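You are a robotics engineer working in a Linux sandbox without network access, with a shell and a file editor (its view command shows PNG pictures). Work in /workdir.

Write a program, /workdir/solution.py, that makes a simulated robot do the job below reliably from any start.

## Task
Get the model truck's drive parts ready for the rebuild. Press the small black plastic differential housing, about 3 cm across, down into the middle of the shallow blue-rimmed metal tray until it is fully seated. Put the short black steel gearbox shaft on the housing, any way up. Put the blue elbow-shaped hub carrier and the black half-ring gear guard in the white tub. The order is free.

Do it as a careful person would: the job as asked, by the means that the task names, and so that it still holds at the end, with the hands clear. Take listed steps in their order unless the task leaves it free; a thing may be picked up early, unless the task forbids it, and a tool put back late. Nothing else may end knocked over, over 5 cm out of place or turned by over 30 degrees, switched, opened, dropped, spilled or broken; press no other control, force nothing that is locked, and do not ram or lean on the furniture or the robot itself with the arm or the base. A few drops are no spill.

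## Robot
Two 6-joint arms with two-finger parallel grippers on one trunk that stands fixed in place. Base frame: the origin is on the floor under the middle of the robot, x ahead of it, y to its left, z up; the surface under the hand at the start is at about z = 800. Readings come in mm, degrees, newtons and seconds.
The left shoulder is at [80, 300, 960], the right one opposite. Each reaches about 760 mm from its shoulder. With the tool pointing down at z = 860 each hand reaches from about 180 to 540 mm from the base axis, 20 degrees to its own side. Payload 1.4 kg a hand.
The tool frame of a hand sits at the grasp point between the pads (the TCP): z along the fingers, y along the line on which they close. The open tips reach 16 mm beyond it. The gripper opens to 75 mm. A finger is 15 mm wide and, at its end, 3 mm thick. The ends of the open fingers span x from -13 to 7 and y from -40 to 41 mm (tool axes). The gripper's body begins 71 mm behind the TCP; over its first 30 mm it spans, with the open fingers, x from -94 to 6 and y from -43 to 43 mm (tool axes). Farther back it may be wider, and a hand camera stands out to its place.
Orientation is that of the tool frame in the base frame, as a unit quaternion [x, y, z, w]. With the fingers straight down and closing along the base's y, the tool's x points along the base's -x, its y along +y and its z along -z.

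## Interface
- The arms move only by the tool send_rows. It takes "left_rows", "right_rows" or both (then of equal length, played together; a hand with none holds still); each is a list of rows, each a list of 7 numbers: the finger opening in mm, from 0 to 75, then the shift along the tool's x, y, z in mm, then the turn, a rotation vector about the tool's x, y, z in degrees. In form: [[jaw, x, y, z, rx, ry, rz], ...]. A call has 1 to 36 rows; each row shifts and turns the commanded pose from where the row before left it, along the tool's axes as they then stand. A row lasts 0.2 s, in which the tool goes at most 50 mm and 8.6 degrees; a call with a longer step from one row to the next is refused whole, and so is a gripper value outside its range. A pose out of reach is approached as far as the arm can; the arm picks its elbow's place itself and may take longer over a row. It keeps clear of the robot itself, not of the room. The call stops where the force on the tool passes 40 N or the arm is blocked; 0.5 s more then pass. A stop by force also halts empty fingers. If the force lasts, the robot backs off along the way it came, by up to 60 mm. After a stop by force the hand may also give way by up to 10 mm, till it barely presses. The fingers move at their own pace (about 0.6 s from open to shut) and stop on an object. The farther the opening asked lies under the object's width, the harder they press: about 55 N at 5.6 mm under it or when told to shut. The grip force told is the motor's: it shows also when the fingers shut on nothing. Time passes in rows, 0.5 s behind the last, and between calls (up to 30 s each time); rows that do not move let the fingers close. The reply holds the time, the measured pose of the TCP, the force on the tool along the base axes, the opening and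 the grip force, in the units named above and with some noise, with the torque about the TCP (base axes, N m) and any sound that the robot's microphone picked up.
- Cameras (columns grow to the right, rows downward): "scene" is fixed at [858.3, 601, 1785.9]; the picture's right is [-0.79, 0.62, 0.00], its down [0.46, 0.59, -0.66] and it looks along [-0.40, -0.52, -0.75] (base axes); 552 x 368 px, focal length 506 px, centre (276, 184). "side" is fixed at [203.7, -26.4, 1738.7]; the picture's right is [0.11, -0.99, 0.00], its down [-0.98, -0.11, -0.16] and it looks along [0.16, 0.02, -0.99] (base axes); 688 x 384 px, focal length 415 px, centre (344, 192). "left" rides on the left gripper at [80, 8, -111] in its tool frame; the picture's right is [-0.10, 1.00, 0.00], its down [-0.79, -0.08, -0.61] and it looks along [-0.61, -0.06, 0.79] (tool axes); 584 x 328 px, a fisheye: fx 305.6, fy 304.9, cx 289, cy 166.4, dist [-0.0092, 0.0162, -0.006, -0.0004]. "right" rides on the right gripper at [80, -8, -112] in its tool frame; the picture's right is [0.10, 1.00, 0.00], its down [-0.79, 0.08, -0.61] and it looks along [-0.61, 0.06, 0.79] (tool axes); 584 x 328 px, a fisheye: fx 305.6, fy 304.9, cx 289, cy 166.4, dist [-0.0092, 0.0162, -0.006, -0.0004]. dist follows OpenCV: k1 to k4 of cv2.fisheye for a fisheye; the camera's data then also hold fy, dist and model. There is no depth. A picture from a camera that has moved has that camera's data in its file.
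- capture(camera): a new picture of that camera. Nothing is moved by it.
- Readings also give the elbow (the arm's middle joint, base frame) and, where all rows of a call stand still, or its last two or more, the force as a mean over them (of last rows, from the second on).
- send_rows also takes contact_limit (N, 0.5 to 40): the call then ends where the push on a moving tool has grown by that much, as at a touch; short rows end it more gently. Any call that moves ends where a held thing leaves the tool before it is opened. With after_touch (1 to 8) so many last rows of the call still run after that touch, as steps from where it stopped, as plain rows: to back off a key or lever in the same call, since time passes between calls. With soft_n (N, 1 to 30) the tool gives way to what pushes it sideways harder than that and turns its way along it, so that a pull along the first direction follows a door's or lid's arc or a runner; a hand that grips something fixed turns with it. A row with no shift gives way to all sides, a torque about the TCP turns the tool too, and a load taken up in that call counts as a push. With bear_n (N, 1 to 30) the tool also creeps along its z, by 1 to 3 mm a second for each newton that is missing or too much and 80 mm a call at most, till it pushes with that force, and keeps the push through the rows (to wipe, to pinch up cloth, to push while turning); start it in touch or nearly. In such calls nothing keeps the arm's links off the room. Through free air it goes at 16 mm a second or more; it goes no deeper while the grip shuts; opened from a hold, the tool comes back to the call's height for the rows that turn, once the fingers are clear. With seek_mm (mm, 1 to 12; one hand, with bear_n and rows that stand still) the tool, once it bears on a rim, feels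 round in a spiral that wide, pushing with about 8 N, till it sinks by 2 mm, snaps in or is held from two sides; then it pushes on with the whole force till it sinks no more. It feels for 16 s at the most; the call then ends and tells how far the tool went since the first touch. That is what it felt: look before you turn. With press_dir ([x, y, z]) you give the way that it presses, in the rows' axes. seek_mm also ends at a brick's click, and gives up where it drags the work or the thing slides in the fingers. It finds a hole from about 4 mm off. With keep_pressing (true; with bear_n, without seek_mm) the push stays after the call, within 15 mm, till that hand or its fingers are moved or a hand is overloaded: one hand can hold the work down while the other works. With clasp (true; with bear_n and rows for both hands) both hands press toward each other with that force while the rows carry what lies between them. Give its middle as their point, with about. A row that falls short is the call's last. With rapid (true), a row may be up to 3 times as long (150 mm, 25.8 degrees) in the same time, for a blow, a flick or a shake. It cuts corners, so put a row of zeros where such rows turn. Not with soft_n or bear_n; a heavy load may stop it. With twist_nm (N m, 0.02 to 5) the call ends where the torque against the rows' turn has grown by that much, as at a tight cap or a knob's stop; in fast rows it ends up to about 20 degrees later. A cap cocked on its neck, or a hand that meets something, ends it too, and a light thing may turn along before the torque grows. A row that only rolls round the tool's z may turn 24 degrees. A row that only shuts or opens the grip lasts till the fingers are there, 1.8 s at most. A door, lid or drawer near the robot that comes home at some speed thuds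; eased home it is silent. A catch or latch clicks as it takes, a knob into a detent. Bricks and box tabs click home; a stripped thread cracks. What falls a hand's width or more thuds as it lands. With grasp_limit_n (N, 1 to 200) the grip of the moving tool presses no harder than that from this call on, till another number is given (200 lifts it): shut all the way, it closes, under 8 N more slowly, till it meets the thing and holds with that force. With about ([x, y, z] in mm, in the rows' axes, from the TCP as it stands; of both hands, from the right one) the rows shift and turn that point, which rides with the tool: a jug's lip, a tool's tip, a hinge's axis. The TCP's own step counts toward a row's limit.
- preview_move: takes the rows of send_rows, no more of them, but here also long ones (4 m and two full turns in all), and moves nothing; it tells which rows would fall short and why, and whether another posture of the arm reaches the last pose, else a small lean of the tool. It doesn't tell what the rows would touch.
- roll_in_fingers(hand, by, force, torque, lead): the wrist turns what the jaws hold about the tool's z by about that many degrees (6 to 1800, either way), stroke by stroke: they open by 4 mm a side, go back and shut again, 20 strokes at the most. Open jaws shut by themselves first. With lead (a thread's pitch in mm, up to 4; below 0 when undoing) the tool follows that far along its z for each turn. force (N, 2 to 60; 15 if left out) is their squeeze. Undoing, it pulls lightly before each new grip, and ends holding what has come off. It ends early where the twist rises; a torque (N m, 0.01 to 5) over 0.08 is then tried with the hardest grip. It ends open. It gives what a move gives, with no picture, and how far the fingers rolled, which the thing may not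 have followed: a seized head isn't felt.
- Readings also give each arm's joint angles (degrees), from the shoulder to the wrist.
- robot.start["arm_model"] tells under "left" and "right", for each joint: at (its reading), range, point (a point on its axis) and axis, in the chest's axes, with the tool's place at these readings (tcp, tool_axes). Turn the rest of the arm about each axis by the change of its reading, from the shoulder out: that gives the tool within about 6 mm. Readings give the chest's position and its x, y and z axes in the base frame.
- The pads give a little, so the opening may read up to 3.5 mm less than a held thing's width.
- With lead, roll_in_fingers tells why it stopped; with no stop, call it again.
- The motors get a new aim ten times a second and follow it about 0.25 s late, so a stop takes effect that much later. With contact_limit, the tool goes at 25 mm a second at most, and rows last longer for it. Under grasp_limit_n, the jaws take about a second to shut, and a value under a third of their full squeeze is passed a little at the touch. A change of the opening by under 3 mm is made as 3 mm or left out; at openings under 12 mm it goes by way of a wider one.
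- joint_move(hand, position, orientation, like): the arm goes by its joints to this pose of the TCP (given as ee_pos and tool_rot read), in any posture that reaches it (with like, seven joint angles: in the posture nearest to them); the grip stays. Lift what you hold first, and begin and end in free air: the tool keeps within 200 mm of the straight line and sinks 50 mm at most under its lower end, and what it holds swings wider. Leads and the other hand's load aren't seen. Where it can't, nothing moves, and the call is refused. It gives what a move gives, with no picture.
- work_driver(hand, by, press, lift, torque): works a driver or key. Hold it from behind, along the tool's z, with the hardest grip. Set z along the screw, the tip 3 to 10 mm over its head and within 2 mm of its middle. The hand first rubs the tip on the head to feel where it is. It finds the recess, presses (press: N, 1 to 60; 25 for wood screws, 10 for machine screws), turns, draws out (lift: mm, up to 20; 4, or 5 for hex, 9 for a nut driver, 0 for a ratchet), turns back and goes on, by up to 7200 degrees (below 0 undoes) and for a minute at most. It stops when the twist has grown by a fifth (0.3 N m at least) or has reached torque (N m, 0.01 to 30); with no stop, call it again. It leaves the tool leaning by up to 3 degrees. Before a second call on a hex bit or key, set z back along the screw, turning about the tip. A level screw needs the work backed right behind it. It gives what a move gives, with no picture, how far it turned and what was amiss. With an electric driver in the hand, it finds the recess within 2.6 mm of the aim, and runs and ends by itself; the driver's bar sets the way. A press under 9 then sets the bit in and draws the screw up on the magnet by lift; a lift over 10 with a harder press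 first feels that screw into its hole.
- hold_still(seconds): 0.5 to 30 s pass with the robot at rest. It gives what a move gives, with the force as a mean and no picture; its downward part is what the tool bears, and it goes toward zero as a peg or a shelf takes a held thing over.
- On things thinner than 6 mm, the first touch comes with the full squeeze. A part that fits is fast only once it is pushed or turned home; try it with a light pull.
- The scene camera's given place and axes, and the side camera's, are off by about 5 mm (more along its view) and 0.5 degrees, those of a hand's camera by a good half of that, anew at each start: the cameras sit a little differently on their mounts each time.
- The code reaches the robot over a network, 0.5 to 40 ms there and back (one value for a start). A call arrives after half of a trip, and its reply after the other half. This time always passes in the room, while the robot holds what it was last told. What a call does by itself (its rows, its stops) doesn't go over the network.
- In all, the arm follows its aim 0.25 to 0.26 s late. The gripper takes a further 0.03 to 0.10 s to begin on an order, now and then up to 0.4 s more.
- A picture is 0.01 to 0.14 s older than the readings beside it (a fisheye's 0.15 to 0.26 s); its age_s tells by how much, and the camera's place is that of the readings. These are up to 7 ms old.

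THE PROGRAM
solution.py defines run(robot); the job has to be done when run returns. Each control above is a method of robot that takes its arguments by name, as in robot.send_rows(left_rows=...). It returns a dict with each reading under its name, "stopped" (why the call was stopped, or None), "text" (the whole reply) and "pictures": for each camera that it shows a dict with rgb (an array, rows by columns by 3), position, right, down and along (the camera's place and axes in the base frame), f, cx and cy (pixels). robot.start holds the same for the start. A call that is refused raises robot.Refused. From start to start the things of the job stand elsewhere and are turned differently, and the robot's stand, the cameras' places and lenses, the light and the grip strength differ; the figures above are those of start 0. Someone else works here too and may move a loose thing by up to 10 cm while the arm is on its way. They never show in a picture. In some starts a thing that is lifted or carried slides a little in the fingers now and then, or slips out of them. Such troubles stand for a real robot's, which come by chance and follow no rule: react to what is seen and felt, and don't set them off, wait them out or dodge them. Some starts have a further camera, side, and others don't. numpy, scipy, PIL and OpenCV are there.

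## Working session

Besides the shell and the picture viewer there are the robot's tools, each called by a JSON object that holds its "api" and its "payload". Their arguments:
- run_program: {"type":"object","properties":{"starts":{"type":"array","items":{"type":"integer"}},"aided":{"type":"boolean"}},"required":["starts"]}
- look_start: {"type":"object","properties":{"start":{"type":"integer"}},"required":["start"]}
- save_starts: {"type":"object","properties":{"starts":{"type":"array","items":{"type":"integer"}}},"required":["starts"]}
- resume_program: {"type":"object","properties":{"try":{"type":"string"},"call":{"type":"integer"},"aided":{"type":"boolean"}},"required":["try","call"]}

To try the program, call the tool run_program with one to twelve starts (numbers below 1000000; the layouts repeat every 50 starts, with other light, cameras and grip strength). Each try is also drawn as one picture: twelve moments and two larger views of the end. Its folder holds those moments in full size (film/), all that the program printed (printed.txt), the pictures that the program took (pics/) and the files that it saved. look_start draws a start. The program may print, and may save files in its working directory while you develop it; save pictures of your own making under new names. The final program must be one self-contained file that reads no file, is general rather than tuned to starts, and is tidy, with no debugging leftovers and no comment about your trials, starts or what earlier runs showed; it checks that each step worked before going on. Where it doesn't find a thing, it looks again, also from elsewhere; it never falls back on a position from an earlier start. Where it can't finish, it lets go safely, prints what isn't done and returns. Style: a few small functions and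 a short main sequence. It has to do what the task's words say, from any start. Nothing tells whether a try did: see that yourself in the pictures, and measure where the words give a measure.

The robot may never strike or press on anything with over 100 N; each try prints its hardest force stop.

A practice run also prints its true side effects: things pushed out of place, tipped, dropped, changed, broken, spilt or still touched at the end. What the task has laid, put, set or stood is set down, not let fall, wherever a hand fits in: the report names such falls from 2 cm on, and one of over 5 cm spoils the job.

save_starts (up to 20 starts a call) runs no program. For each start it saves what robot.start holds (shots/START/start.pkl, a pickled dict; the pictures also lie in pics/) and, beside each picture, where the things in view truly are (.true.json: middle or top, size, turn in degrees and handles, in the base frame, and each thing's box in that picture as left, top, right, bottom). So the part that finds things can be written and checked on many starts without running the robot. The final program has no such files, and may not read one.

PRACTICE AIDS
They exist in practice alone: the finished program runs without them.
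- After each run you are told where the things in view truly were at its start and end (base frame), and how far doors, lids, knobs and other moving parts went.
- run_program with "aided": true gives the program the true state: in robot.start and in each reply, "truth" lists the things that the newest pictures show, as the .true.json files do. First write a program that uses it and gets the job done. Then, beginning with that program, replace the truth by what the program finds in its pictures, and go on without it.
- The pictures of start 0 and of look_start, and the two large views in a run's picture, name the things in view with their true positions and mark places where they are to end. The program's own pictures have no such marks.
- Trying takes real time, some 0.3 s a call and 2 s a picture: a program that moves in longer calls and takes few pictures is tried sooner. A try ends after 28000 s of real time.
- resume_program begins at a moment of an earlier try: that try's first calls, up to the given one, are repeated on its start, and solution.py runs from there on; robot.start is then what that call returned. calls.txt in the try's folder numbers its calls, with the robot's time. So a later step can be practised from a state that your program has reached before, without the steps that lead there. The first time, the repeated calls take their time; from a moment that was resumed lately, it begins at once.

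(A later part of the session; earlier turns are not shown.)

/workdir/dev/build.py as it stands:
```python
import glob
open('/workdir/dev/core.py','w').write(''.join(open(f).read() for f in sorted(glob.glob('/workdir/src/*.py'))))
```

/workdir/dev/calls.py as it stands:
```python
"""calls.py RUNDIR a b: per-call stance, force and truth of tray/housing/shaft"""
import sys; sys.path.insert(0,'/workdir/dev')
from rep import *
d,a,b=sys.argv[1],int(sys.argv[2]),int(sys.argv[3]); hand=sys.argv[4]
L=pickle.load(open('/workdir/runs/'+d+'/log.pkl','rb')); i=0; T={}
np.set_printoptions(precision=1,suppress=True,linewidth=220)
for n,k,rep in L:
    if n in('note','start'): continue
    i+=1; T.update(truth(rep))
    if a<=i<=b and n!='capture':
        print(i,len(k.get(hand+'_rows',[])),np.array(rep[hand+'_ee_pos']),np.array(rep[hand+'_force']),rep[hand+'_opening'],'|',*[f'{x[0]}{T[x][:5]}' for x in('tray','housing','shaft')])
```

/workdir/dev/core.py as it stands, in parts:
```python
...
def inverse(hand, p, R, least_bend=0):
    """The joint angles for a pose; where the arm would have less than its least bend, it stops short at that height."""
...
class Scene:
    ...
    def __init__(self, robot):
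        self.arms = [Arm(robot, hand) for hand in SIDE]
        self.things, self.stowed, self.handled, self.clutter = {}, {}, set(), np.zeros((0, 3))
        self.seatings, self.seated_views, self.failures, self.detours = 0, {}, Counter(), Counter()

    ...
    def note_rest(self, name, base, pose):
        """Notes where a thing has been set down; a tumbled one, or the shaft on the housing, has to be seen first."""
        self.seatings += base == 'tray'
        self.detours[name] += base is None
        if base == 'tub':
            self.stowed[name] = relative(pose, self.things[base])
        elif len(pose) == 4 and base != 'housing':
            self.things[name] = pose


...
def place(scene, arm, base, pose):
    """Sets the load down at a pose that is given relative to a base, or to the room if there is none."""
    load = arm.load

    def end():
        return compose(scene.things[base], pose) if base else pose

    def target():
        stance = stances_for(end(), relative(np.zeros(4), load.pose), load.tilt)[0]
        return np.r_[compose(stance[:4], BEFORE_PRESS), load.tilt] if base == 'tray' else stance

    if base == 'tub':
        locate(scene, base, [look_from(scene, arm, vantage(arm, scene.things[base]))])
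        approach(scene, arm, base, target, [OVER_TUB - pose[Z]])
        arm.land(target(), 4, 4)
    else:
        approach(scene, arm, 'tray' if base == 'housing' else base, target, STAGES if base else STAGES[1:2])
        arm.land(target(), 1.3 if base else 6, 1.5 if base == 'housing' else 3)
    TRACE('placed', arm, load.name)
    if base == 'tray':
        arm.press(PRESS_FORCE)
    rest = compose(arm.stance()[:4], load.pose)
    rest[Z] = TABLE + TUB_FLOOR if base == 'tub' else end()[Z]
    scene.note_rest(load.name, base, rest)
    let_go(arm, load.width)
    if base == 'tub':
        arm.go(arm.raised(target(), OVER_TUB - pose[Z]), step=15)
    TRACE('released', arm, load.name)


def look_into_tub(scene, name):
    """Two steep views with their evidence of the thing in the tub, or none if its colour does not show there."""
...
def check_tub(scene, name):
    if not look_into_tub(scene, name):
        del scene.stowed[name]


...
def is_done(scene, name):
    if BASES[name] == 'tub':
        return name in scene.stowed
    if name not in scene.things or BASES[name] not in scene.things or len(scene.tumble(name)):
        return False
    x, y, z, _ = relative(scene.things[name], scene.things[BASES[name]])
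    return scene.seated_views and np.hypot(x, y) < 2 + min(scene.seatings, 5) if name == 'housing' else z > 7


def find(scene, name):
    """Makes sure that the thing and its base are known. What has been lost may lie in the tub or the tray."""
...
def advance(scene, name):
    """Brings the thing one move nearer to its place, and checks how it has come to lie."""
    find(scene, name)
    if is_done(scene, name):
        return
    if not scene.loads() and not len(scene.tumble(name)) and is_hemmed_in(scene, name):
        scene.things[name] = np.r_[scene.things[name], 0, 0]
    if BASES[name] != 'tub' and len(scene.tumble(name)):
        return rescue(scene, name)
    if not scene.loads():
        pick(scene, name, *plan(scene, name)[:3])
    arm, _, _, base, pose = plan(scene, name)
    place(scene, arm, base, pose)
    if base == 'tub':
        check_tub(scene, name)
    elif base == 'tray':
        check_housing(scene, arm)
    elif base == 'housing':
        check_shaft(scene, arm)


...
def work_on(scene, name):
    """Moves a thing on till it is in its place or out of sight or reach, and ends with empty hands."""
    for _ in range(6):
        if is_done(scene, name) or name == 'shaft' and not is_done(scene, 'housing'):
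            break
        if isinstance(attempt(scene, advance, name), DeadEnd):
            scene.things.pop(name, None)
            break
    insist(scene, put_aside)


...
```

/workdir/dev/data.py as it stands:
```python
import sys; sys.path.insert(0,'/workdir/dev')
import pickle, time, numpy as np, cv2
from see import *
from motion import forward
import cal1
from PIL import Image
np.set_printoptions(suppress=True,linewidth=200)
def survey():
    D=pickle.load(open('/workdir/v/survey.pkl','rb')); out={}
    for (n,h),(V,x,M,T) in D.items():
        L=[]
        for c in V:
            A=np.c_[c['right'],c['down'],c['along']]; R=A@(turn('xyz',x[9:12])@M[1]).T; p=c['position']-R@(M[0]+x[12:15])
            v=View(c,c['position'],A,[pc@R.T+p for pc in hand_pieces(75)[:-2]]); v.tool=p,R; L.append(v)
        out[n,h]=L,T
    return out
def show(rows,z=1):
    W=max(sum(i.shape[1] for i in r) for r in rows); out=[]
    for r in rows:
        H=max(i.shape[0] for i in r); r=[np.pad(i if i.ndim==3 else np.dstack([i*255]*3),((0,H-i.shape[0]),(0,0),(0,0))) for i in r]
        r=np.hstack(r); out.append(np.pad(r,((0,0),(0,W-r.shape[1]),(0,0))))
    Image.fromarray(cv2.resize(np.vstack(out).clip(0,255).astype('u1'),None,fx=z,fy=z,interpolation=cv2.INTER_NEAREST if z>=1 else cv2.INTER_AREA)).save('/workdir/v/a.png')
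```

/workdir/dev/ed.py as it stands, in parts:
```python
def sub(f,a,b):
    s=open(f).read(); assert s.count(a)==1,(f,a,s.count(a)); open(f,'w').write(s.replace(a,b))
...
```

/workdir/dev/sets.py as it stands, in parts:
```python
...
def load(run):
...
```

```bash
cd /workdir && cat src/d_plan.py; python dev/calls.py 065_start116 100 116 right
```

```text
# ---------------------------------------------------------------- planning

def grasps(*rows):
    """Rows of the fingertips' x, y, z and heading in the thing's frame and its width there, each also turned round."""
    return np.array([(x, y, z, heading + flip, width) for x, y, z, heading, width in rows for flip in (0, 180)], float)


GRASPS = {'carrier': grasps((-3, 1, 8, 0, 31), (-7, 13, 8, 90, 24)),
          'guard': grasps(*[(*arc(19.6, 4.5, -5.7, [angle])[0], 13, angle + 90, 4) for angle in range(20, 200, 40)]),
          'housing': np.array([(4, 1.5, 4.5, 0, 14.3), (0, 1.5, 4.5, 180, 14.3)]),
          'shaft': grasps((-8, 0, 5, 0, 8.8))}
BASES = {'carrier': 'tub', 'guard': 'tub', 'housing': 'tray', 'shaft': 'housing'}
TILTS = np.array([0, 10, 20, 27, 34, 40, 45, 49])
ROLLING_TILTS = np.r_[-26, -18, -10, TILTS]
WIDE_PLAY, TIGHT_PLAY, HOVER = 16, 8, 70
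Load = namedtuple('Load', 'name pose tilt width')


def grasps_for(name, tumble):
    """A thing's usual grasps, or if it has tumbled, the narrowest across its middle; the housing's ends let it be rolled."""
    if not len(tumble):
        return GRASPS[name]
    if name == 'shaft':
        return grasps(*[(2, aside, 4, 0, 8) for aside in (-4, 0, 4)])
    points, rows = np.vstack(placed(OUTLINES[name], np.r_[0, 0, 0, 0, tumble])), []
    for heading in range(0, 180, 15):
        low, high = np.percentile(points @ turn(Z, heading), [0, 100], axis=0)
        x, y, z = turn(Z, heading) @ (low + high) / 2
        rows.append((x, y, min(z - 2, 10), heading, high[Y] - low[Y]))
    return grasps(*sorted(rows, key=lambda row: row[4])[:None if name == 'housing' else 5])


def clearance(stances, opening, points):
    """How far the hand stays from the points, and its camera from the table, at each stance."""
    gaps = []
    for chunk in np.array_split(stances, len(stances) // 200 + 1):
        p, R = pointing(chunk)
        v = np.moveaxis((points - p[:, None]) @ R, -1, 0)
        back, thick = (np.interp(v[Z], FINGER[:, 0], column) for column in FINGER.T[1:])
        beyond = [[np.maximum(0.7 * (back - v[X]), v[X] - 6), 0.9 * (np.abs(v[Y]) - opening / 2 - thick),
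                   np.abs(v[Z] + 26) - 42]]
        beyond += [[np.maximum(low[i] - v[i], v[i] - high[i]) for i in range(3)] for low, high in BOXES]
        beyond = np.array(beyond, np.float32)
        gap = np.linalg.norm(np.maximum(beyond, 0), axis=1) + np.minimum(beyond.max(1), 0)
        gaps.append(np.minimum(gap.min((0, 2), initial=50), (p + R @ CAMERA_CHIN)[:, Z] - TABLE))
    return np.concatenate(gaps)


def stances_for(poses, grasp, tilts):
    tips = compose(np.atleast_2d(poses), grasp[:4])
    return np.c_[np.repeat(tips, np.size(tilts), 0), np.tile(tilts, len(tips))]


def effort(scene, arm, name, poses, holds, tilts, play):
    """What it costs the arm to hold the thing at each pose, by each grasp, at each tilt; infinite where it can't."""
    points, costs = scene.obstacles(name), []
    points = points[distance(points, poses) < 60 + 2 * (points[:, 2] - TABLE)]
    for grasp in holds:
        stances = stances_for(poses, grasp, tilts)
        margin = np.minimum(arm.margin(stances, grasp[4] + play), arm.margin(arm.raised(stances, HOVER)) + 3)
        gap = np.full(len(stances), -np.inf)
        gap[margin > 0] = clearance(stances[margin > 0], grasp[4] + play, points)
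        cost = 11 * np.exp(-np.maximum(margin, 0) / 7) + 12 * np.exp(-np.maximum(gap, -5) / 4) + (stances[:, 4] / 35) ** 2
        costs.append(np.where(gap > -5, cost, np.inf).reshape(len(poses), -1))
    return np.stack(costs, 1)


def play_to_take(scene, name):
    return TIGHT_PLAY if scene.holder(name) == 'tray' else WIDE_PLAY


def effort_to_take(scene, arm, name, holds, tilts):
    failures = [[4 * scene.failures[arm.hand, *grasp]] for grasp in holds]
    return effort(scene, arm, name, scene.things[name][None], holds, tilts, play_to_take(scene, name)) + failures


def is_hemmed_in(scene, name, limit=20):
    holds = grasps_for(name, scene.tumble(name))
    return all(effort_to_take(scene, arm, name, holds, TILTS).min() > limit for arm in scene.arms)


def tub_places(scene, name):
    """Poses in the tub, best on its floor and beside what is already there, and a cost for each."""
    outline = edge_points(placed(OUTLINES[name], np.r_[0, 0, 0, 0, scene.tumble(name)])) * [1, 1, 0]
    poses = grid(range(-30, 31, 6), range(-30, 31, 6), [TUB_FLOOR], range(0, 360, 20))
    feet = poses[:, None, :3] + outline @ turn(Z, poses[:, 3]).transpose(0, 2, 1)
    inside = np.hypot(feet[..., 0], feet[..., 1]).max(1) < TUB_FLOOR_RADIUS - 2
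    poses, feet = poses[inside], feet[inside]
    costs = 2 * ramp(np.hypot(*feet.mean(1)[:, :2].T), 25, 0)
    for other, pose in scene.stowed.items():
        on_top = distance(feet, edge_points(placed(OUTLINES[other], pose))).min(1) < 2
        poses[on_top, 2] += 6
        costs = 3.0 * on_top
    drops = ((2, 0), (8, 1), (15, 3), (28, 15), (40, 30))
    return np.vstack([poses + [0, 0, drop, 0] for drop, _ in drops]), np.concatenate([costs + cost for _, cost in drops])


def end_places(scene, name):
    """Poses in which the thing may end, relative to its base, and a cost for each."""
    if name == 'housing':
        return grid([0], [0], [TRAY_FLOOR], range(0, 360, 10)), 0
    return (SHAFT_SEAT[None], 0) if name == 'shaft' else tub_places(scene, name)


def free_places(scene, name):
    """Poses on bare table, well away from other things, from which the thing can be taken anew."""
    spots = grid(range(280, 480, 20), range(-160, 161, 20), [TABLE], [0])
    room = distance(spots, scene.obstacles(name))
    spots = spots[np.argsort(np.hypot(spots[:, 0] - 380, spots[:, 1]) / 8 - np.minimum(room, 70))[:4]]
    return (spots[:, None] + grid([0], [0], [0], range(0, 360, 15))).reshape(-1, 4)


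def cheapest(options, name):
    cost, *choice = min(options, key=lambda option: option[0])
    TRACE('plan', name, cost, *choice)
    if np.isinf(cost):
        raise DeadEnd(f'the {name} cannot be brought to the {BASES[name]}')
    return choice


def plan(scene, name, aside_only=False):
    """The arm, grasp and tilt for the thing's next move, and its base and place: where it ends, or the table on the way."""
    base, spots, options = BASES[name], free_places(scene, name), []
    ends, penalty = end_places(scene, name)

    def reach(arm, holds, tilts):
        aside = effort(scene, arm, name, spots, holds, tilts, WIDE_PLAY)
        if aside_only:
            return aside + np.inf, aside
        home = effort(scene, arm, name, compose(scene.things[base], ends), holds, tilts, TIGHT_PLAY)
        return home + np.reshape(penalty, (-1, 1, 1)), aside

    usual = grasps_for(name, scene.tumble(name))
    tables = {arm: reach(arm, usual, TILTS) for arm in scene.arms}
    onward = np.min([(aside + (0 if aside_only else home.min(0))).min((1, 2)) for home, aside in tables.values()], 0)
    onward += 3 * (1 + scene.detours[name])
    for arm in [arm for arm in scene.arms if arm.load] or scene.arms:
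        if arm.load:
            holds, tilts, taking = np.r_[relative(np.zeros(4), arm.load.pose), arm.load.width][None], [arm.load.tilt], 0
            home, aside = reach(arm, holds, tilts)
        else:
            holds, tilts, taking, (home, aside) = usual, TILTS, effort_to_take(scene, arm, name, usual, TILTS), tables[arm]
        for target, places, costs in ((base, ends, home), (None, spots, aside + onward[:, None, None])):
            i, j, k = np.unravel_index((costs + taking).argmin(), costs.shape)
            options.append(((costs + taking).min(), arm, holds[j], tilts[k], target, places[i]))
    return cheapest(options, name)


def plan_rescue(scene, name):
    """The arm, grasp and tilt to take a tumbled thing with, and the tilt that sets it down as nearly upright as can be."""
    holds, spots, options = grasps_for(name, scene.tumble(name)), free_places(scene, name), []
    heading, tipping = np.radians(holds[:, 3, None, None]), ROLLING_TILTS - ROLLING_TILTS[:, None]
    off_upright = np.hypot(wrap(scene.tumble(name)[0] + np.sin(heading) * tipping), np.cos(heading) * tipping)
    preference = off_upright * (0.03 if scene.holder(name) else 0.3) + 7 * np.abs(np.sin(2 * heading))
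    for arm in scene.arms:
        taking = effort_to_take(scene, arm, name, holds, ROLLING_TILTS)[0]
        leaving = effort(scene, arm, name, spots, holds, ROLLING_TILTS, TIGHT_PLAY).min(0)
        costs = taking[:, :, None] + leaving[:, None] + preference
        j, k, m = np.unravel_index(costs.argmin(), costs.shape)
        options.append((costs.min(), arm, holds[j], ROLLING_TILTS[k], ROLLING_TILTS[m]))
    return cheapest(options, name)


def facing(arm, spot):
    """A pose over a spot that faces away from the arm's shoulder."""
    x, y = spot[:2] - shoulder(arm.hand)[:2]
    return np.r_[spot[:2], TABLE + 105, np.degrees(np.arctan2(y, x))]


def vantage(arm, spot):
    """The stance from which the arm's camera looks down on a spot most steeply."""
    leans = (0, 13), (10, 32), (18, 50), (25, 70), (30, 90), (30, 120), (30, 150), (30, 200)
    stances = np.array([[*compose(facing(arm, spot), [-back, 0, 0, 0]), tilt] for tilt, back in leans])
    return stances[np.argmax(np.minimum(arm.margin(stances), 10))]


def overlook(arm, spot, side):
    """A stance with the hand turned to one side, which takes its camera as nearly over a spot as can be."""
    stances = compose(facing(arm, spot), grid(range(0, -200, -10), [0], [0], [97 * side, 85 * side], [-8]))
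    return stances[np.argmax(np.minimum(arm.margin(stances), 5))]
101 19 [498.9 -42.4 932.9] [-7.  -2.4 -2. ] 25.3 | t[496.  80. 800.  59.   0.] h[308. 239. 800. -31.   0.] s[ 425.4   17.5  800.  -229.     0. ]
102 3 [503.  -36.8 918.2] [4.2 1.6 1.3] 25.3 | t[496.  80. 800.  59.   0.] h[308. 239. 800. -31.   0.] s[ 425.4   17.5  800.  -229.     0. ]
104 12 [518.6 -28.  846.7] [-4.8 -1.4  1. ] 25.3 | t[496.  80. 800.  59.   0.] h[308. 239. 800. -31.   0.] s[ 425.4   17.5  800.  -229.     0. ]
105 13 [518.7 -27.2 842.6] [-4.6 -2.2  3.4] 25.1 | t[496.  80. 800.  59.   0.] h[308. 239. 800. -31.   0.] s[ 425.4   17.5  800.  -229.     0. ]
106 8 [521.6 -25.7 842.8] [-6.1 -2.7  2.1] 25.1 | t[496.  80. 800.  59.   0.] h[308. 239. 800. -31.   0.] s[ 425.4   17.5  800.  -229.     0. ]
107 9 [521.1 -24.3 841.7] [2.2 0.8 5.6] 24.8 | t[496.  80. 800.  59.   0.] h[308. 239. 800. -31.   0.] s[ 425.4   17.5  800.  -229.     0. ]
108 8 [522.1 -26.5 840.7] [-0.3 -0.6  6.6] 24.8 | t[496.  80. 800.  59.   0.] h[308. 239. 800. -31.   0.] s[ 425.4   17.5  800.  -229.     0. ]
109 3 [521.8 -25.3 842.6] [-4.4 -1.4 -1. ] 32.9 | t[496.  80. 800.  59.   0.] h[308. 239. 800. -31.   0.] s[ 425.4   17.5  800.  -229.     0. ]
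110 13 [497.9 -46.1 880. ] [5.9 3.1 0.7] 32.9 | t[496.  80. 800.  59.   0.] h[308. 239. 800. -31.   0.] s[ 425.4   17.5  800.  -229.     0. ]
111 31 [ 287.4 -394.   948.6] [-2.1  1.9 -1.8] 32.9 | t[496.  80. 800.  59.   0.] h[308. 239. 800. -31.   0.] s[ 425.4   17.5  800.  -229.     0. ]
112 0 [ 287.6 -394.1  948.7] [-3.3  1.2 -1.1] 32.9 | t[496.  80. 800.  59.   0.] h[308. 239. 800. -31.   0.] s[ 425.4   17.5  800.  -229.     0. ]
113 0 [ 287.6 -394.2  948.7] [-2.5  2.  -0.5] 32.9 | t[496.  80. 800.  59.   0.] h[308. 239. 800. -31.   0.] s[ 425.4   17.5  800.  -229.     0. ]
115 0 [ 287.7 -394.3  948.8] [-1.6  1.2 -1.1] 32.9 | t[496.  80. 800.  59.   0.] h[308. 239. 800. -31.   0.] s[ 425.4   17.5  800.  -229.     0. ]
```

```bash
cd /workdir && ls runs/065_start116; cat dev/calls.py; grep -n "" runs/065_start116/calls.txt | sed -n 105,114p | cut -c1-400; cat runs/065_start116/printed.txt | cut -c1-260 | head -40
```

```text
calls.txt
film
film.png
log.pkl
pics
printed.txt
solution.py
trace.txt
"""calls.py RUNDIR a b: per-call stance, force and truth of tray/housing/shaft"""
import sys; sys.path.insert(0,'/workdir/dev')
from rep import *
d,a,b=sys.argv[1],int(sys.argv[2]),int(sys.argv[3]); hand=sys.argv[4]
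L=pickle.load(open('/workdir/runs/'+d+'/log.pkl','rb')); i=0; T={}
np.set_printoptions(precision=1,suppress=True,linewidth=220)
for n,k,rep in L:
    if n in('note','start'): continue
    i+=1; T.update(truth(rep))
    if a<=i<=b and n!='capture':
        print(i,len(k.get(hand+'_rows',[])),np.array(rep[hand+'_ee_pos']),np.array(rep[hand+'_force']),rep[hand+'_opening'],'|',*[f'{x[0]}{T[x][:5]}' for x in('tray','housing','shaft')])
105:105 268.0 s send_rows
106:106 270.2 s send_rows
107:107 272.5 s send_rows
108:108 274.7 s send_rows
109:109 276.1 s send_rows
110:110 279.2 s send_rows
111:111 286.1 s send_rows
112:112 290.1 s send_rows
113:113 291.2 s send_rows
114:114 291.3 s capture
```

```bash
cd /workdir && cat dev/wrap.py dev/rep.py dev/final.py dev/use.sh
```

```text
"""dev wrapper: logs, truth comparison"""
import sys; sys.path.insert(0,'/workdir/dev')
import build, core, pickle, time, traceback, numpy as np
from kin import Logged
np.set_printoptions(suppress=True,linewidth=220,precision=1)
TN={'tub':('screw tub',0),'tray':('blue parts tray top',0),'carrier':('blue hub carrier',0),'guard':('gear guard',0),'housing':('differential housing',-45),'shaft':('gearbox shaft',-62)}
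def truth(r):
    T={t['name']+(' top' if 'top' in t else ''):t for t in r.get('truth',[])}; out={}
    for k,(n,dy) in TN.items():
        if n in T: t=T[n]; P=t.get('centre',t.get('top')); out[k]=np.array([P[0],P[1],t['foot_top_z'][0] if 'centre' in t else P[2]-2,t['yaw']+dy,t.get('tilt',0)],float)
    if 'shaft' in out: out['shaft'][:4]=core.compose(out['shaft'][:4],[0,.75,0,0])
    return out
class Robot(Logged):
    def __init__(s,r): super().__init__(r); s.T=truth(r.start); s.n=0; s.pics=0; s.last=r.start
    def __getattr__(s,n):
        f=Logged.__getattr__(s,n)
        def g(**k):
            r=f(**k); s.n+=1
            s.T.update(truth(r))
            if n=='capture': s.pics+=1
            else:
                s.last=r
                ex=[l for l in r['text'].split('\n') if not l.startswith(('t:','left','right','chest'))and l.strip()]
                if ex and (r['stopped'] or any(w in ' '.join(ex) for w in ('ound','lick','hud'))): print('  !',s.n,r['stopped'],' '.join(ex)[:200])
            return r
        return g
def err(robot,name,p):
    if name not in robot.T or p is None: return ''
    t=robot.T[name]; e=p[:4]-t[:4]; e[3]=core.wrap(e[3]) if name!='tub' else 0
    return f'err {e} tilt {t[4]:.0f}'
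def tracer(robot):
    def T(k,*a):
        tag=f'c{robot.n} p{robot.pics-1}'
        if k=='survey':
            sc=robot.scene=a[0]; print(tag,'survey',*[f'{n} {(p[:4]-robot.T[n][:4])[:2] if robot.T else p}' for n,p in sc.things.items()]); robot.note(kind='survey',things=dict(sc.things),clutter=sc.clutter)
        elif k=='calibrate': robot.note(kind='cal',errors=a[0])
        elif k=='search': print(tag,'search',a[0],'%.2f'%a[1],a[2],err(robot,a[0],a[2])) if robot.pics>24 or a[1]>.2 else None
        elif k=='plan': print(tag,'PLAN',a[0],round(a[1],1),a[2].hand,*a[3:])
        elif k=='refit':
            print(tag,' refit',a[0],'s %.2f'%a[3],err(robot,a[0],a[2])); robot.note(kind='refit',name=a[0],start=a[1],pose=a[2],truth=dict(robot.T),things=dict(robot.scene.things))
        elif k=='setback':
            if not isinstance(a[0],core.Setback): print('EXC',traceback.format_exc()[-700:])
        elif k=='land': print(tag,' land',np.array(a))
        elif k=='gripped': print(tag,' gripped b%.0f'%a[0].q[2],a[0].opening,np.array(a[3:]),inhand(robot,a[0],a[1],core.relative(np.zeros(4),a[2])-[a[3],0,a[4],0]))
        elif k=='pressed': print(tag,' pressed %.0f'%a[1],robot.last[a[0].hand+'_force'])
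        elif k=='lifted': robot.note(kind='lifted',load=tuple(a[0].load)); print(tag,' lifted',a[0].opening,inhand(robot,a[0],a[0].load.name,a[0].load.pose))
        elif k=='placed': robot.note(kind='placed',load=tuple(a[0].load),stance=a[0].stance()); print(tag,' placed b%.0f'%a[0].q[2],a[0].opening,inhand(robot,a[0],a[1],a[0].load.pose))
        elif k=='released' and robot.T:
            b=core.BASES[a[1]]; robot.note(kind='released',name=a[1],truth=dict(robot.T))
            print(tag,' released',a[1],'rel',core.relative(robot.T[a[1]][:4],robot.T[b][:4]),'tilt',robot.T[a[1]][4])
        elif k=='shaft': robot.note(kind='shaft',things=dict(robot.scene.things)); print(tag,' shaft seat %.2f beside %.2f'%a[:2],core.relative(a[2],robot.scene.things['tray'])[[0,1,3]],'true',core.relative(robot.T['shaft'][:4],robot.T['tray'][:4]) if robot.T else '')
        else: print(tag,' ',k,*a)
    return T
def inhand(robot,arm,name,pose):
    if name not in robot.T: return ''
    e=core.relative(robot.T[name][:4],arm.stance()[:4])-pose[:4]; e[3]=core.wrap(e[3]); return f'{e} tilt {robot.T[name][4]:.0f}'
def run(robot,main=None):
    sys.stdout=open('trace.txt','w',buffering=1); robot=Robot(robot); core.TRACE=tracer(robot); t0=time.time()
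    try: (main or core.run)(robot)
    except Exception: traceback.print_exc(file=sys.stdout)
    finally: robot.save(); print('calls',robot.n,'pics',robot.pics,'t',robot.last['t'],'real %.0f'%(time.time()-t0))
"""replay a wrap log offline: views (with calibration as in the run), truth at each picture"""
import sys; sys.path.insert(0,'/workdir/dev')
import build, core, pickle, time
from core import *
from wrap import truth
from data import show
np.set_printoptions(suppress=True,linewidth=220,precision=1)
core.TRACE=lambda *a:None
class R: Refused=KeyError
def replay(run,survey=True):
    L=pickle.load(open(f'/workdir/runs/{run}/log.pkl','rb')); r=R(); r.start=L[0][2]; arms={h:Arm(r,h) for h in SIDE}; V=[]; clutter=np.zeros((0,3)); T=truth(r.start); notes=[]
    cal=[k['errors'] for n,k,_ in L if n=='note' and k['kind']=='cal']
    if cal:
        for a,e in zip(arms.values(),cal[-1]): a.correct(e)
    for n,k,rep in L:
        if n=='send_rows':
            for h,a in arms.items():
                if h+'_rows' in k: a.read(rep)
        if n=='capture' and k['camera'] in SIDE:
            h=k['camera']; T={**T,**truth(rep)}; v=View(arms[h],rep['pictures'][h],clutter); v.T=T; v.stance=arms[h].stance(); v.tool=arms[h].pose(); v.opening=arms[h].opening; V.append(v)
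        if n=='note':
            notes.append((len(V)-1,k))
            if k['kind']=='survey': clutter=k['clutter']
    return arms,V,notes
def gam(im,g=.65): return (255*(im/255)**g)
def outline(v,pieces,im,z=1,col=(255,0,0),off=(0,0)):
    for pc in pieces:
        cv2.polylines(im,[cv2.convexHull((((v.pixels(pc)-off)+.5)*z-.5).round().astype(np.int32))],True,col,1)
def crop(v,centre,r=40,size=240,draw=(),key=None):
    c=v.pixels(np.array(centre,float)); h=int(r*305/np.linalg.norm(centre-v.at)); x0,y0=(c-h).astype(int)
    src=gam(v.picture['rgb']).astype('u1') if key is None else (np.dstack([key]*3)*255).astype('u1')
    z=size/(2*h); im=cv2.warpAffine(src,np.array([[z,0,(-x0+.5)*z-.5],[0,z,(-y0+.5)*z-.5]]),(size,size),flags=cv2.INTER_CUBIC)
    for pcs,col in draw: outline(v,pcs,im,z,col,(x0,y0))
    return im
"""writes the self-contained solution.py"""
import glob,re
s=''.join(open(f).read() for f in sorted(glob.glob('/workdir/src/*.py')))
s=''.join(l for l in s.splitlines(True) if not re.match(r'\s*TRACE\(',l))
assert 'TRACE' not in s
open('/workdir/solution.py','w').write(s); compile(s,'solution.py','exec'); print(len(s.splitlines()),'lines')
#!/bin/bash
# use.sh [module function]: makes solution.py a dev wrapper
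m=${1:-wrap}; f=${2:-run}
echo "import sys; sys.path.insert(0,'/workdir/dev'); from $m import $f as run" > /workdir/solution.py
```

```bash
cd /workdir && head -32 runs/065_start116/trace.txt | cut -c1-240; python - <<'E'
import sys; sys.path.insert(0,'/workdir/dev')
from rep import *
L=pickle.load(open('/workdir/runs/065_start116/log.pkl','rb')); i=0
for n,k,rep in L:
    if n in('note','start'): continue
    i+=1
    if 107<=i<=111 and n!='capture':
        q=inverse('right',np.array(rep['right_ee_pos']),Rotation.from_quat(rep['right_tool_rot']).as_matrix())
        print(i,q,rep['right_joint angles'])
        print('  ',[l[:400] for l in rep['text'].split('\n') if not l.startswith(('t:','left','right','chest','truth'))and l.strip()][:3])
E
```

```text
c50 p23 survey tub [-0.6  1.2] tray [-1.8  0.9] carrier [-0.4 -1.6] guard [-1.7  1.6] housing [-2.4  1.3] shaft [-1.   0.2]
c50 p23 PLAN guard 2.3 left [-15.1  -5.7  13.  450.    4. ] 27 tub [  0. -18.   6. 240.]
c54 p24  refit guard s 0.14 err [-2.2  1.3  0.2 -1.1] tilt 0
c56 p25  refit guard s 1.33 err [-69.8  -6.4  -0.8  -5.5] tilt 0
the guard is not where it was
c61 p27 search guard 0.08 [532.4 187.3 800.  575.8] err [-1.6  2.3 -0.  -0.2] tilt 0
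c61 p27 PLAN guard 2.9 left [ 22.9   1.   13.  110.    4. ] 27 tub [ 18.   6.   6. 220.]
c64 p28  refit guard s 0.14 err [-1.9  2.7  0.1  0.2] tilt 0
c66 p29  refit guard s 0.14 err [-1.6  3.   0.1  0.6] tilt 0
c68 p29  land [ 1.5 -1.2  1.7]
c69 p29  gripped b84 4.6 [ 1.9 -0.6] [ 5.5 -3.4 -0.1 -6.3] tilt 2
c70 p29  lifted 4.6 [ 4.8 -3.4 -1.8 -6.4] tilt 2
c70 p29 PLAN guard 2.4 left [ 22.3   2.8  12.4 110.    4.6] 27 tub [ 18.   6.   6. 220.]
c72 p30  refit tub s 0.15 err [-0.1  0.5  0.   0. ] tilt 0
c75 p31  refit tub s 0.15 err [-0.7  0.6  0.   0. ] tilt 0
c77 p31  land [ 2.4 -2.9  4.5]
c78 p31  land [ 1.1 -1.7  0.2]
c78 p31  placed b33 4.6 [ 3.3 -2.6 -2.2 -7.2] tilt 2
c81 p31  released guard rel [ -6.9  18.1   4.  -52. ] tilt 0.0
c88 p33  refit tub s 0.14 err [-0.5  0.8  0.   0. ] tilt 0
c88 p33   in tub guard 2560.066
c88 p33 PLAN carrier 6.4 right [-7. 13.  8. 90. 24.] 27 tub [ 0.  0. 12.  0.]
c92 p34  refit carrier s 0.13 err [-1.3 -1.6  0.2 -0.5] tilt 0
c94 p35  refit carrier s 0.13 err [-1.3 -1.6  0.2 -0.5] tilt 0
c96 p35  land [-0.1  0.5  0.4]
c97 p35  gripped b107 25.3 [ 0.5 -1. ] [ 1.9 -2.  -0.2  2.5] tilt 0
c98 p35  lifted 25.3 [ 1.9 -0.9 -0.8  2.5] tilt 1
c98 p35 PLAN carrier 6.1 right [-7.  13.5  7.  90.  25.3] 27 tub [ 0.  0. 12.  0.]
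c100 p36  refit tub s 0.20 err [-0.9  0.5  0.   0. ] tilt 0
c103 p37  refit tub s 0.18 err [-0.8  0.5  0.   0. ] tilt 0
c105 p37  land [-0.3 -0.2  6.9]
c106 p37  land [2.6 1.5 7. ]
107 [ 27.5  34.9  42.2  65.9  23.8 -61.2] [27.5, 55.1, 0.0, 56.0, 52.2, 66.1, -61.3]
   []
108 [ 27.2  34.8  42.3  65.9  24.  -61.2] [27.2, 55.1, 0.0, 56.0, 52.1, 66.0, -61.2]
   []
109 [ 27.3  35.   42.1  66.   24.  -61.2] [27.3, 55.0, 0.0, 55.9, 52.2, 65.9, -61.2]
   []
110 [ 26.3  44.4  50.4  68.3  24.3 -61.9] [26.4, 45.7, 0.0, 64.1, 54.5, 65.7, -61.9]
   []
111 [-22.   87.3  95.   80.5   0.3  -3.4] [-22.1, 2.7, 0.0, 108.7, 66.8, 89.7, -3.4]
   []
```

```bash
cd /workdir && sed -n 33,45p runs/065_start116/trace.txt | cut -c1-240; python - <<'E'
import sys; sys.path.insert(0,'/workdir/dev')
from rep import *
L=pickle.load(open('/workdir/runs/065_start116/log.pkl','rb')); i=0
for n,k,rep in L:
    if n in('note','start'): continue
    i+=1
    if 110<=i<=116 and n!='capture':
        print(i,rep['stopped'],'out of reach' in rep['text'], rep['text'][:100] if 'out of reach' not in rep['text'] else rep['text'][:1500], k if 'out of reach' in rep['text'] else '')
E
```

```text
c107 p37  land [2.2 2.8 5.8]
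c108 p37  land [1.8 2.9 4.9]
c108 p37  placed b42 24.8 [ 0.6 -1.9  4.1  5.9] tilt 6
right arm: out of reach
c110 p37 PLAN housing 4.6 left [ 4.   1.5  4.5  0.  14.3] 10 tray [  0.   0.   2. 280.]
c114 p38  refit housing s 0.13 err [-2.4  0.7  0.1 -0.1] tilt 0
c116 p39  refit housing s 0.13 err [-2.4  0.8  0.3 -0. ] tilt 0
c118 p40  refit housing s 0.13 err [-2.5  0.9  0.7 -0.2] tilt 0
c120 p41  refit housing s 0.14 err [-2.5  1.   1.3 -0.2] tilt 0
c121 p41  land [-0.  -0.9 -0.2]
c122 p41  gripped b122 15.4 [ 0.4 -0.3] [ 2.3  0.4 -1.3 -0.7] tilt 1
c123 p41  lifted 15.0 [ 2.  -0.4 -1.9  1.1] tilt 2
c123 p41 PLAN housing 3.9 left [ 4.4  1.5  4.2  0.  15.4] 10 tray [  0.   0.   2. 280.]
110 None False t: 279.2
left_ee_pos: [298.4, 397.2, 953.2]
left_tool_rot: [-0.157, 0.987, -0.013, 0.04]
left_force: 
111 None False t: 286.1
left_ee_pos: [298.5, 397.2, 953.2]
left_tool_rot: [-0.157, 0.987, -0.013, 0.04]
left_force: 
112 None False t: 290.1
left_ee_pos: [312.5, 233.1, 905.0]
left_tool_rot: [0.281, 0.951, -0.043, 0.119]
left_force: 
113 None False t: 291.2
left_ee_pos: [313.1, 232.4, 890.4]
left_tool_rot: [0.283, 0.95, -0.043, 0.121]
left_force:  
115 None False t: 294.5
left_ee_pos: [313.0, 231.4, 848.3]
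left_tool_rot: [0.287, 0.95, -0.045, 0.118]
left_force:  
```

```bash
cd /workdir && python - <<'E'
import sys; sys.path.insert(0,'/workdir/dev')
from rep import *
L=pickle.load(open('/workdir/runs/065_start116/log.pkl','rb')); i=0
for n,k,rep in L:
    if n in('note','start'): continue
    i+=1
    if n!='capture' and 'out of reach' in rep['text']:
        print(i,rep['stopped'],rep['text'][:2500]); print(np.array(k['right_rows']).round(1))
E
```

```text
109 None t: 276.1
left_ee_pos: [298.4, 397.1, 953.2]
left_tool_rot: [-0.157, 0.987, -0.013, 0.04]
left_force: [-0.6, -1.4, -0.8]
left_mean force: [-0.8, -0.38, -0.28]
left_ft_torque: [0.09, -0.02, 0.05]
left_opening: 12.7
left_gripper_force: 0.1
left_joint angles: [-23.0, 2.8, 0.0, 107.2, 65.8, 87.5, -4.8]
left_elbow: [90.0, 313.1, 1224.0]
right_ee_pos: [521.8, -25.3, 842.6]
right_tool_rot: [0.697, -0.672, -0.155, -0.197]
right_force: [-4.4, -1.4, -1.0]
right_mean force: [-4.21, -1.68, -0.36]
right_ft_torque: [0.08, 0.0, 0.0]
right_opening: 32.9
right_gripper_force: 0.1
right_joint angles: [27.3, 55.0, 0.0, 55.9, 52.2, 65.9, -61.2]
right_elbow: [270.1, -192.0, 1111.1]
right hand out of reach, approached as far as the arm can: row 1 (row 1: the arm can't take that pose from this posture; short by 0.0 mm and 3.0 degrees)
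right joints allow a turn about the tool's z of: [180.0, -50.0]
chest position: [0.0, -0.1, 960.0]
chest axes: [[1.0, 0.0, 0.0], [0.0, 1.0, 0.0], [0.0, 0.0, 1.0]]
[[33.3  0.   0.   0.   0.   0.   0. ]
 [33.3  0.   0.   0.   0.   0.   0. ]
 [33.3  0.   0.   0.   0.   0.   0. ]]
```

```bash
cd /workdir && cat dev/ed.py && python - <<'E'
import sys; sys.path.insert(0,'/workdir/dev')
from ed import *
sub(J,"""        self.things, self.stowed, self.handled, self.clutter = {}, {}, set(), np.zeros((0, 3))
""","""        self.things, self.stowed, self.handled, self.seen_in_tub, self.clutter = {}, {}, set(), set(), np.zeros((0, 3))
""")
sub(J,"""    if not look_into_tub(scene, name):
        del scene.stowed[name]
""","""    if look_into_tub(scene, name):
        scene.seen_in_tub.add(name)
    else:
        del scene.stowed[name]
""")
sub(J,"""        return name in scene.stowed
""","""        return name in scene.seen_in_tub
""")
sub(J,"""    \"\"\"Brings the thing one move nearer to its place, and checks how it has come to lie.\"\"\"
    find(scene, name)
""","""    \"\"\"Brings the thing one move nearer to its place, or checks how it has come to lie.\"\"\"
    find(scene, name)
    if name in scene.stowed:
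        return check_tub(scene, name)
""")
sub(J,"""    if base == 'tub':
        check_tub(scene, name)
    elif base == 'tray':
""","""    if base == 'tray':
""")
sub(J,"for _ in range(6):","for _ in range(7):")
E
python dev/build.py; grep -n "stowed" src/*.py; cat src/c_see.py | sed -n 1,200p
```

```text
def sub(f,a,b):
    s=open(f).read(); assert s.count(a)==1,(f,a,s.count(a)); open(f,'w').write(s.replace(a,b))
def between(f,a,b,new):
    s=open(f).read(); i=s.index(a); j=s.index(b,i); open(f,'w').write(s[:i]+new+s[j:])
A,B,C,D,J=['/workdir/src/'+n+'.py' for n in('a_base','b_arm','c_see','d_plan','e_job')]
src/d_plan.py:92:    for other, pose in scene.stowed.items():
src/e_job.py:21:        self.things, self.stowed, self.handled, self.seen_in_tub, self.clutter = {}, {}, set(), set(), np.zeros((0, 3))
src/e_job.py:33:            pieces += [placed(SOLIDS[other], compose(self.things['tub'], pose)) for other, pose in self.stowed.items()]
src/e_job.py:37:        return [name for name in OUTLINES if name not in [*self.things, *self.stowed, *self.loads()]]
src/e_job.py:51:            self.stowed[name] = relative(pose, self.things[base])
src/e_job.py:283:        del scene.stowed[name]
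src/e_job.py:294:            scene.stowed[name] = np.array([0, 0, TUB_FLOOR, 0])
src/e_job.py:348:    if name in scene.stowed:
# ---------------------------------------------------------------- pictures

def blur(image, sigma):
    return cv2.GaussianBlur(image, (0, 0), sigma)


def close_gaps(image, size):
    return cv2.morphologyEx(image, cv2.MORPH_CLOSE, np.ones((size, size)))


def wood_warmth(picture):
    """The ratio of red to blue that a camera gives the table, which fills most of its first picture."""
    red, _, blue = blur(picture['rgb'].astype(np.float32) + 1, 1.5).reshape(-1, 3).T
    warmth = (red / blue)[red > np.percentile(red, 40)]
    counts, edges = np.histogram(np.log(warmth), 24, (0.15, 1.1))
    return np.median(warmth[np.abs(np.log(warmth) - edges[counts.argmax()] - 0.02) < 0.1])


class View:
    """A hand camera's picture, with the camera's place and maps of what is not bare wood."""

    def __init__(self, arm, picture, clutter):
        self.picture, self.hand, self.q = picture, arm.hand, arm.q
        (self.at, self.axes), (p, R) = arm.camera(self.q), arm.pose()
        self.free = 1 - self.paint([piece @ R.T + p for piece in hand_pieces(arm.opening)], 3)
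        self.held = {arm.load.name: compose(arm.stance()[:4], arm.load.pose)} if arm.load else {}
        self.maps, self.clutter = self.colour_maps(arm.warmth), self.paint_dots(clutter, 9)

    def lens_curve(self, angle):
        return np.polyval([*self.picture['dist'][::-1], 1], np.minimum(angle ** 2, 1.5))

    def pixels(self, points):
        c, v = self.picture, (points - self.at) @ self.axes
        r = np.hypot(v[..., 0], v[..., 1]) + 1e-9
        angle = np.arctan2(r, v[..., 2])
        uv = v[..., :2] * (angle * self.lens_curve(angle) / r)[..., None]
        return (uv * [c['f'], c['fy']] + [c['cx'], c['cy']]).astype(np.float32)

    def rays(self, pixels):
        """Directions in the camera's own axes."""
        c = self.picture
        uv = (pixels - [c['cx'], c['cy']]) / [c['f'], c['fy']]
        r = np.hypot(*uv.T) + 1e-9
        angle = r / self.lens_curve(r / self.lens_curve(r))
        return np.c_[uv * (np.sin(angle) / r)[:, None], np.cos(angle)]

    def paint(self, pieces, border=0):
        mask = np.zeros(self.picture['rgb'].shape[:2], np.float32)
        for piece in pieces:
            if ((piece - self.at) @ self.axes[:, 2]).max() > 0:
                outline = self.pixels((piece[:, None] + piece).reshape(-1, 3) / 2)
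                cv2.fillConvexPoly(mask, cv2.convexHull(outline.round().astype(np.int32)), 1)
        return cv2.dilate(mask, np.ones((2 * border + 1,) * 2))

    def paint_dots(self, points, radius):
        mask = np.zeros_like(self.free)
        for (u, v), length in zip(self.pixels(points), np.linalg.norm(points - self.at, axis=1)):
            cv2.circle(mask, (int(u), int(v)), int(radius * self.picture['f'] / length), 1, -1)
        return mask

    def colour_maps(self, usual):
        rgb = self.picture['rgb'].astype(np.float32) + 1
        red, blue, soft = rgb[..., 0], rgb[..., 2], blur(rgb, 1.5)
        warmth, grey = soft[..., 0] / soft[..., 2], usual / 1.45
        wood = np.median(soft[(np.abs(warmth / usual - 1) < 0.1) & (soft[..., 0] > 60)], axis=0)
        bare = (np.abs(warmth * wood[2] / wood[0] - 1) < 0.18) & (soft[..., 0] > 0.45 * wood[0])
        bare = cv2.erode(bare.astype(np.float32), np.ones((5, 5)))[..., None]
        ground = (blur(rgb * bare, 6) + 0.01 * wood) / (blur(bare, 6)[..., None] + 0.01)
        tint = 3 * red - 2 * blue * ground[..., 0] / ground[..., 2]
        unlike_wood, dark = ramp(tint / blur(red, 0.8), 0.7, 0.15), ramp(red / ground[..., 0], 0.78, 0.3)
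        blueness = ramp((blue * grey - 1.3 * red) / wood[0], 0.05, 0.25)
        return {'cover': np.maximum(dark, unlike_wood), 'shadow': np.maximum(dark - unlike_wood, 0),
                'blue': blueness, 'light': rgb.max(2),
                'white': unlike_wood * (1 - blueness) * ramp(blue / wood[2], 0.6, 1.0),
                'black': unlike_wood * (1 - blueness) * ramp(red / ground[..., 0], 0.65, 0.45)}

    def evidence(self, name, things):
        """Where the picture could show this thing, how far each pixel counts, and where it has the thing's colour."""
        others = {other: pose for other, pose in {**things, **self.held}.items() if other != name}
        seen = self.maps['white' if name == 'tub' else 'cover'].copy()
        screens = [piece for other, pose in others.items() for piece in placed(SCREENS[other], pose)]
        free = self.free * (1 - self.paint(screens, 2))
        if name in ('tub', 'tray'):
            free *= 1 - self.maps['black' if name == 'tub' else 'shadow']
        elif name == 'carrier':
            seen *= np.maximum(1 - self.clutter, close_gaps(self.maps['blue'], 15))
        else:
            free *= 1 - self.clutter * seen
        if 'tray' in others:
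            inside = self.paint(placed(TRAY_MOUTH, others['tray'])) > 0
            if (inside * free).sum() > 50:
                light = self.maps['light'] / np.median(self.maps['light'][inside * free > 0])
                unlike_floor = np.maximum(ramp(light, 0.7, 0.45), ramp(light, 1.3, 1.6)) * (1 - self.maps['blue']) * inside
                seen[inside] = close_gaps(unlike_floor, 5)[inside]
            free *= np.maximum(inside * (name != 'shaft'), 1 - self.paint(placed(OUTLINES['tray'], others['tray']), 2))
        return np.dstack([seen, free, self.maps[COLOURS.get(name, ['cover'])[0]]])

    def evidence_in_tub(self, name, tub):
        """The same for a thing in the tub, where shadows are dark too: it is blue, or far darker than what is around it."""
        mouth = cv2.erode(self.paint(placed(OUTLINES['tub'], tub)), np.ones((31, 31))) * self.free
        light, blue = blur(self.maps['light'], 0.8), close_gaps(self.maps['blue'], 7)
        near_blue = cv2.dilate(blue, np.ones((9, 9)))
        black = ramp(light / close_gaps(light, 41), 0.45, 0.3) * (1 - near_blue)
        seen, hidden = (blue, black) if name == 'carrier' else (black, near_blue)
        return np.dstack([seen, mouth * (1 - hidden), seen]).astype(np.float32)

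    def sample(self, image, points):
        return cv2.remap(image, self.pixels(points), None, cv2.INTER_LINEAR)


class Patch:
    """An undistorted cut-out of a view's evidence around a point."""

    def __init__(self, view, evidence, centre, radius):
        length = np.linalg.norm(centre - view.at)
        along = (centre - view.at) / length
        right = np.cross(view.axes[:, 1], along)
        right /= np.linalg.norm(right)
        self.at, self.axes = view.at, np.c_[right, np.cross(along, right), along]
        self.f = min(view.picture['f'], 45 * length / radius)
        self.half = int(radius * self.f / length)
        v, u = np.mgrid[-self.half:self.half + 1, -self.half:self.half + 1] / self.f
        self.points = view.at + np.dstack([u, v, np.ones_like(u)]) @ self.axes.T
        self.seen, self.free, self.colour = np.moveaxis(view.sample(evidence, self.points), -1, 0)

    def draw(self, pieces):
        size = 2 * self.half + 1
        image = np.zeros((4 * size, 4 * size), np.uint8)
        for piece in pieces:
            v = (piece - self.at) @ self.axes
            uv = (v[:, :2] / np.maximum(v[:, 2:], 10) * self.f + self.half) * 4 + 1.5
            cv2.fillConvexPoly(image, cv2.convexHull((uv * 16).astype(np.int32)), 255, shift=4)
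        return blur(cv2.resize(image, (size, size), interpolation=cv2.INTER_AREA).astype(np.float32) / 255, 0.9)

    def compare(self, name, pose):
        """How badly the thing's outline and colour match at this pose, and how much of the outline is in sight."""
        drawn = self.draw(placed(OUTLINES[name], pose))
        near = cv2.dilate(drawn, np.ones((self.half // 4 | 1,) * 2))
        error = (drawn - self.seen) ** 2 * self.free
        areas = [((part * self.free).sum() + 1, part) for part in (drawn, near - drawn)]
        outline = sum((error * part).sum() / area for area, part in areas)
        colour = (drawn * self.free * self.colour).sum() / areas[0][0]
        in_sight = min(area / (part.sum() + 3) for area, part in areas)
        return outline + 0.3 * (ramp(colour, COLOURS[name][1], 0) + ramp(in_sight, 0.45, 0.25)), in_sight


def patches(shown, name, pose, count, least=0.45):
    """Cut-outs from the nearest views that have the thing in sight; shown pairs views with their evidence."""
    centre, chosen = np.vstack(placed(OUTLINES[name], pose)).mean(0), []
    for view, evidence in sorted(shown, key=lambda pair: np.linalg.norm(pair[0].at - centre)):
        patch = Patch(view, evidence, centre, RADIUS[name] * 1.2 + 8)
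        if patch.compare(name, pose)[1] > least:
            chosen.append(patch)
        if len(chosen) == count:
            break
    return chosen


def mismatch(cutouts, name, pose):
    return np.mean([patch.compare(name, pose)[0] for patch in cutouts]) + 0.1 / len(cutouts) if cutouts else 1.0


def fit(cutouts, name, start, spread=(10, 10, 0.01, 30)):
    """The pose at which the thing's outline matches the cut-outs best; spread tells how freely it may leave the start."""
    def misfit(change):
        pieces = placed(OUTLINES[name], start + change)
        return np.concatenate([((p.draw(pieces) - p.seen) * p.free).ravel() for p in cutouts] + [change / spread])
    change, spread = np.zeros(len(start)), np.minimum([*spread, 4, 4], STEADY.get(name, np.inf))[:len(start)]
    nudges = np.diag([0.4, 0.4, 0.4, 1.5, 1.5, 1.5][:len(start)])
    for _ in range(12):
        J = np.array([(misfit(change + d) - misfit(change - d)) / (2 * d.sum()) for d in nudges])
        step = np.linalg.solve(J @ J.T, -J @ misfit(change))
        change += 1.3 * step
        if np.abs(step).max() < 0.1:
            break
    return start + change


def best_turn(cutouts, name, spot, tumble=()):
    """The thing's best mismatch and pose on a spot, whichever way it is turned."""
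    middle, score = np.r_[BLOB_MIDDLE.get(name, (0, 0)), 0, 0], lambda pose: mismatch(cutouts, name, pose)
    for sectors in (1,) if name == 'tub' else (1, 6):
        aside = [-7, 0, 7] if tumble and sectors == 1 else [0]
        turned = compose(spot + grid(aside, aside, [0], range(0, 360, 360 if name == 'tub' else 20)), [*-middle, *tumble])
        pose = min((fit(cutouts, name, min(sector, key=score)) for sector in np.split(turned, sectors)), key=score)
        spot = compose(pose, middle)
    return score(pose) * (1.2 if tumble else 1), pose


def mosaic(shown, points):
    """The evidence of all views at these points, nearer views counting more."""
    total, weights = np.zeros((3, *points.shape[:-1]), np.float32), 1e-3
    for view, evidence in shown:
        values = np.moveaxis(view.sample(evidence, points), -1, 0)
        weight = values[1] * (300 / np.linalg.norm(points - view.at, axis=-1)) ** 4
        total, weights = total + weight * values, weights + weight
    return total / weights


def search(shown, name, tumbles, clutter, floor=TABLE, leeway=0):
```

```bash
cd /workdir && cp -r src v/src_066 && dev/use.sh && cat solution.py
```

```text
import sys; sys.path.insert(0,'/workdir/dev'); from wrap import run as run
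```

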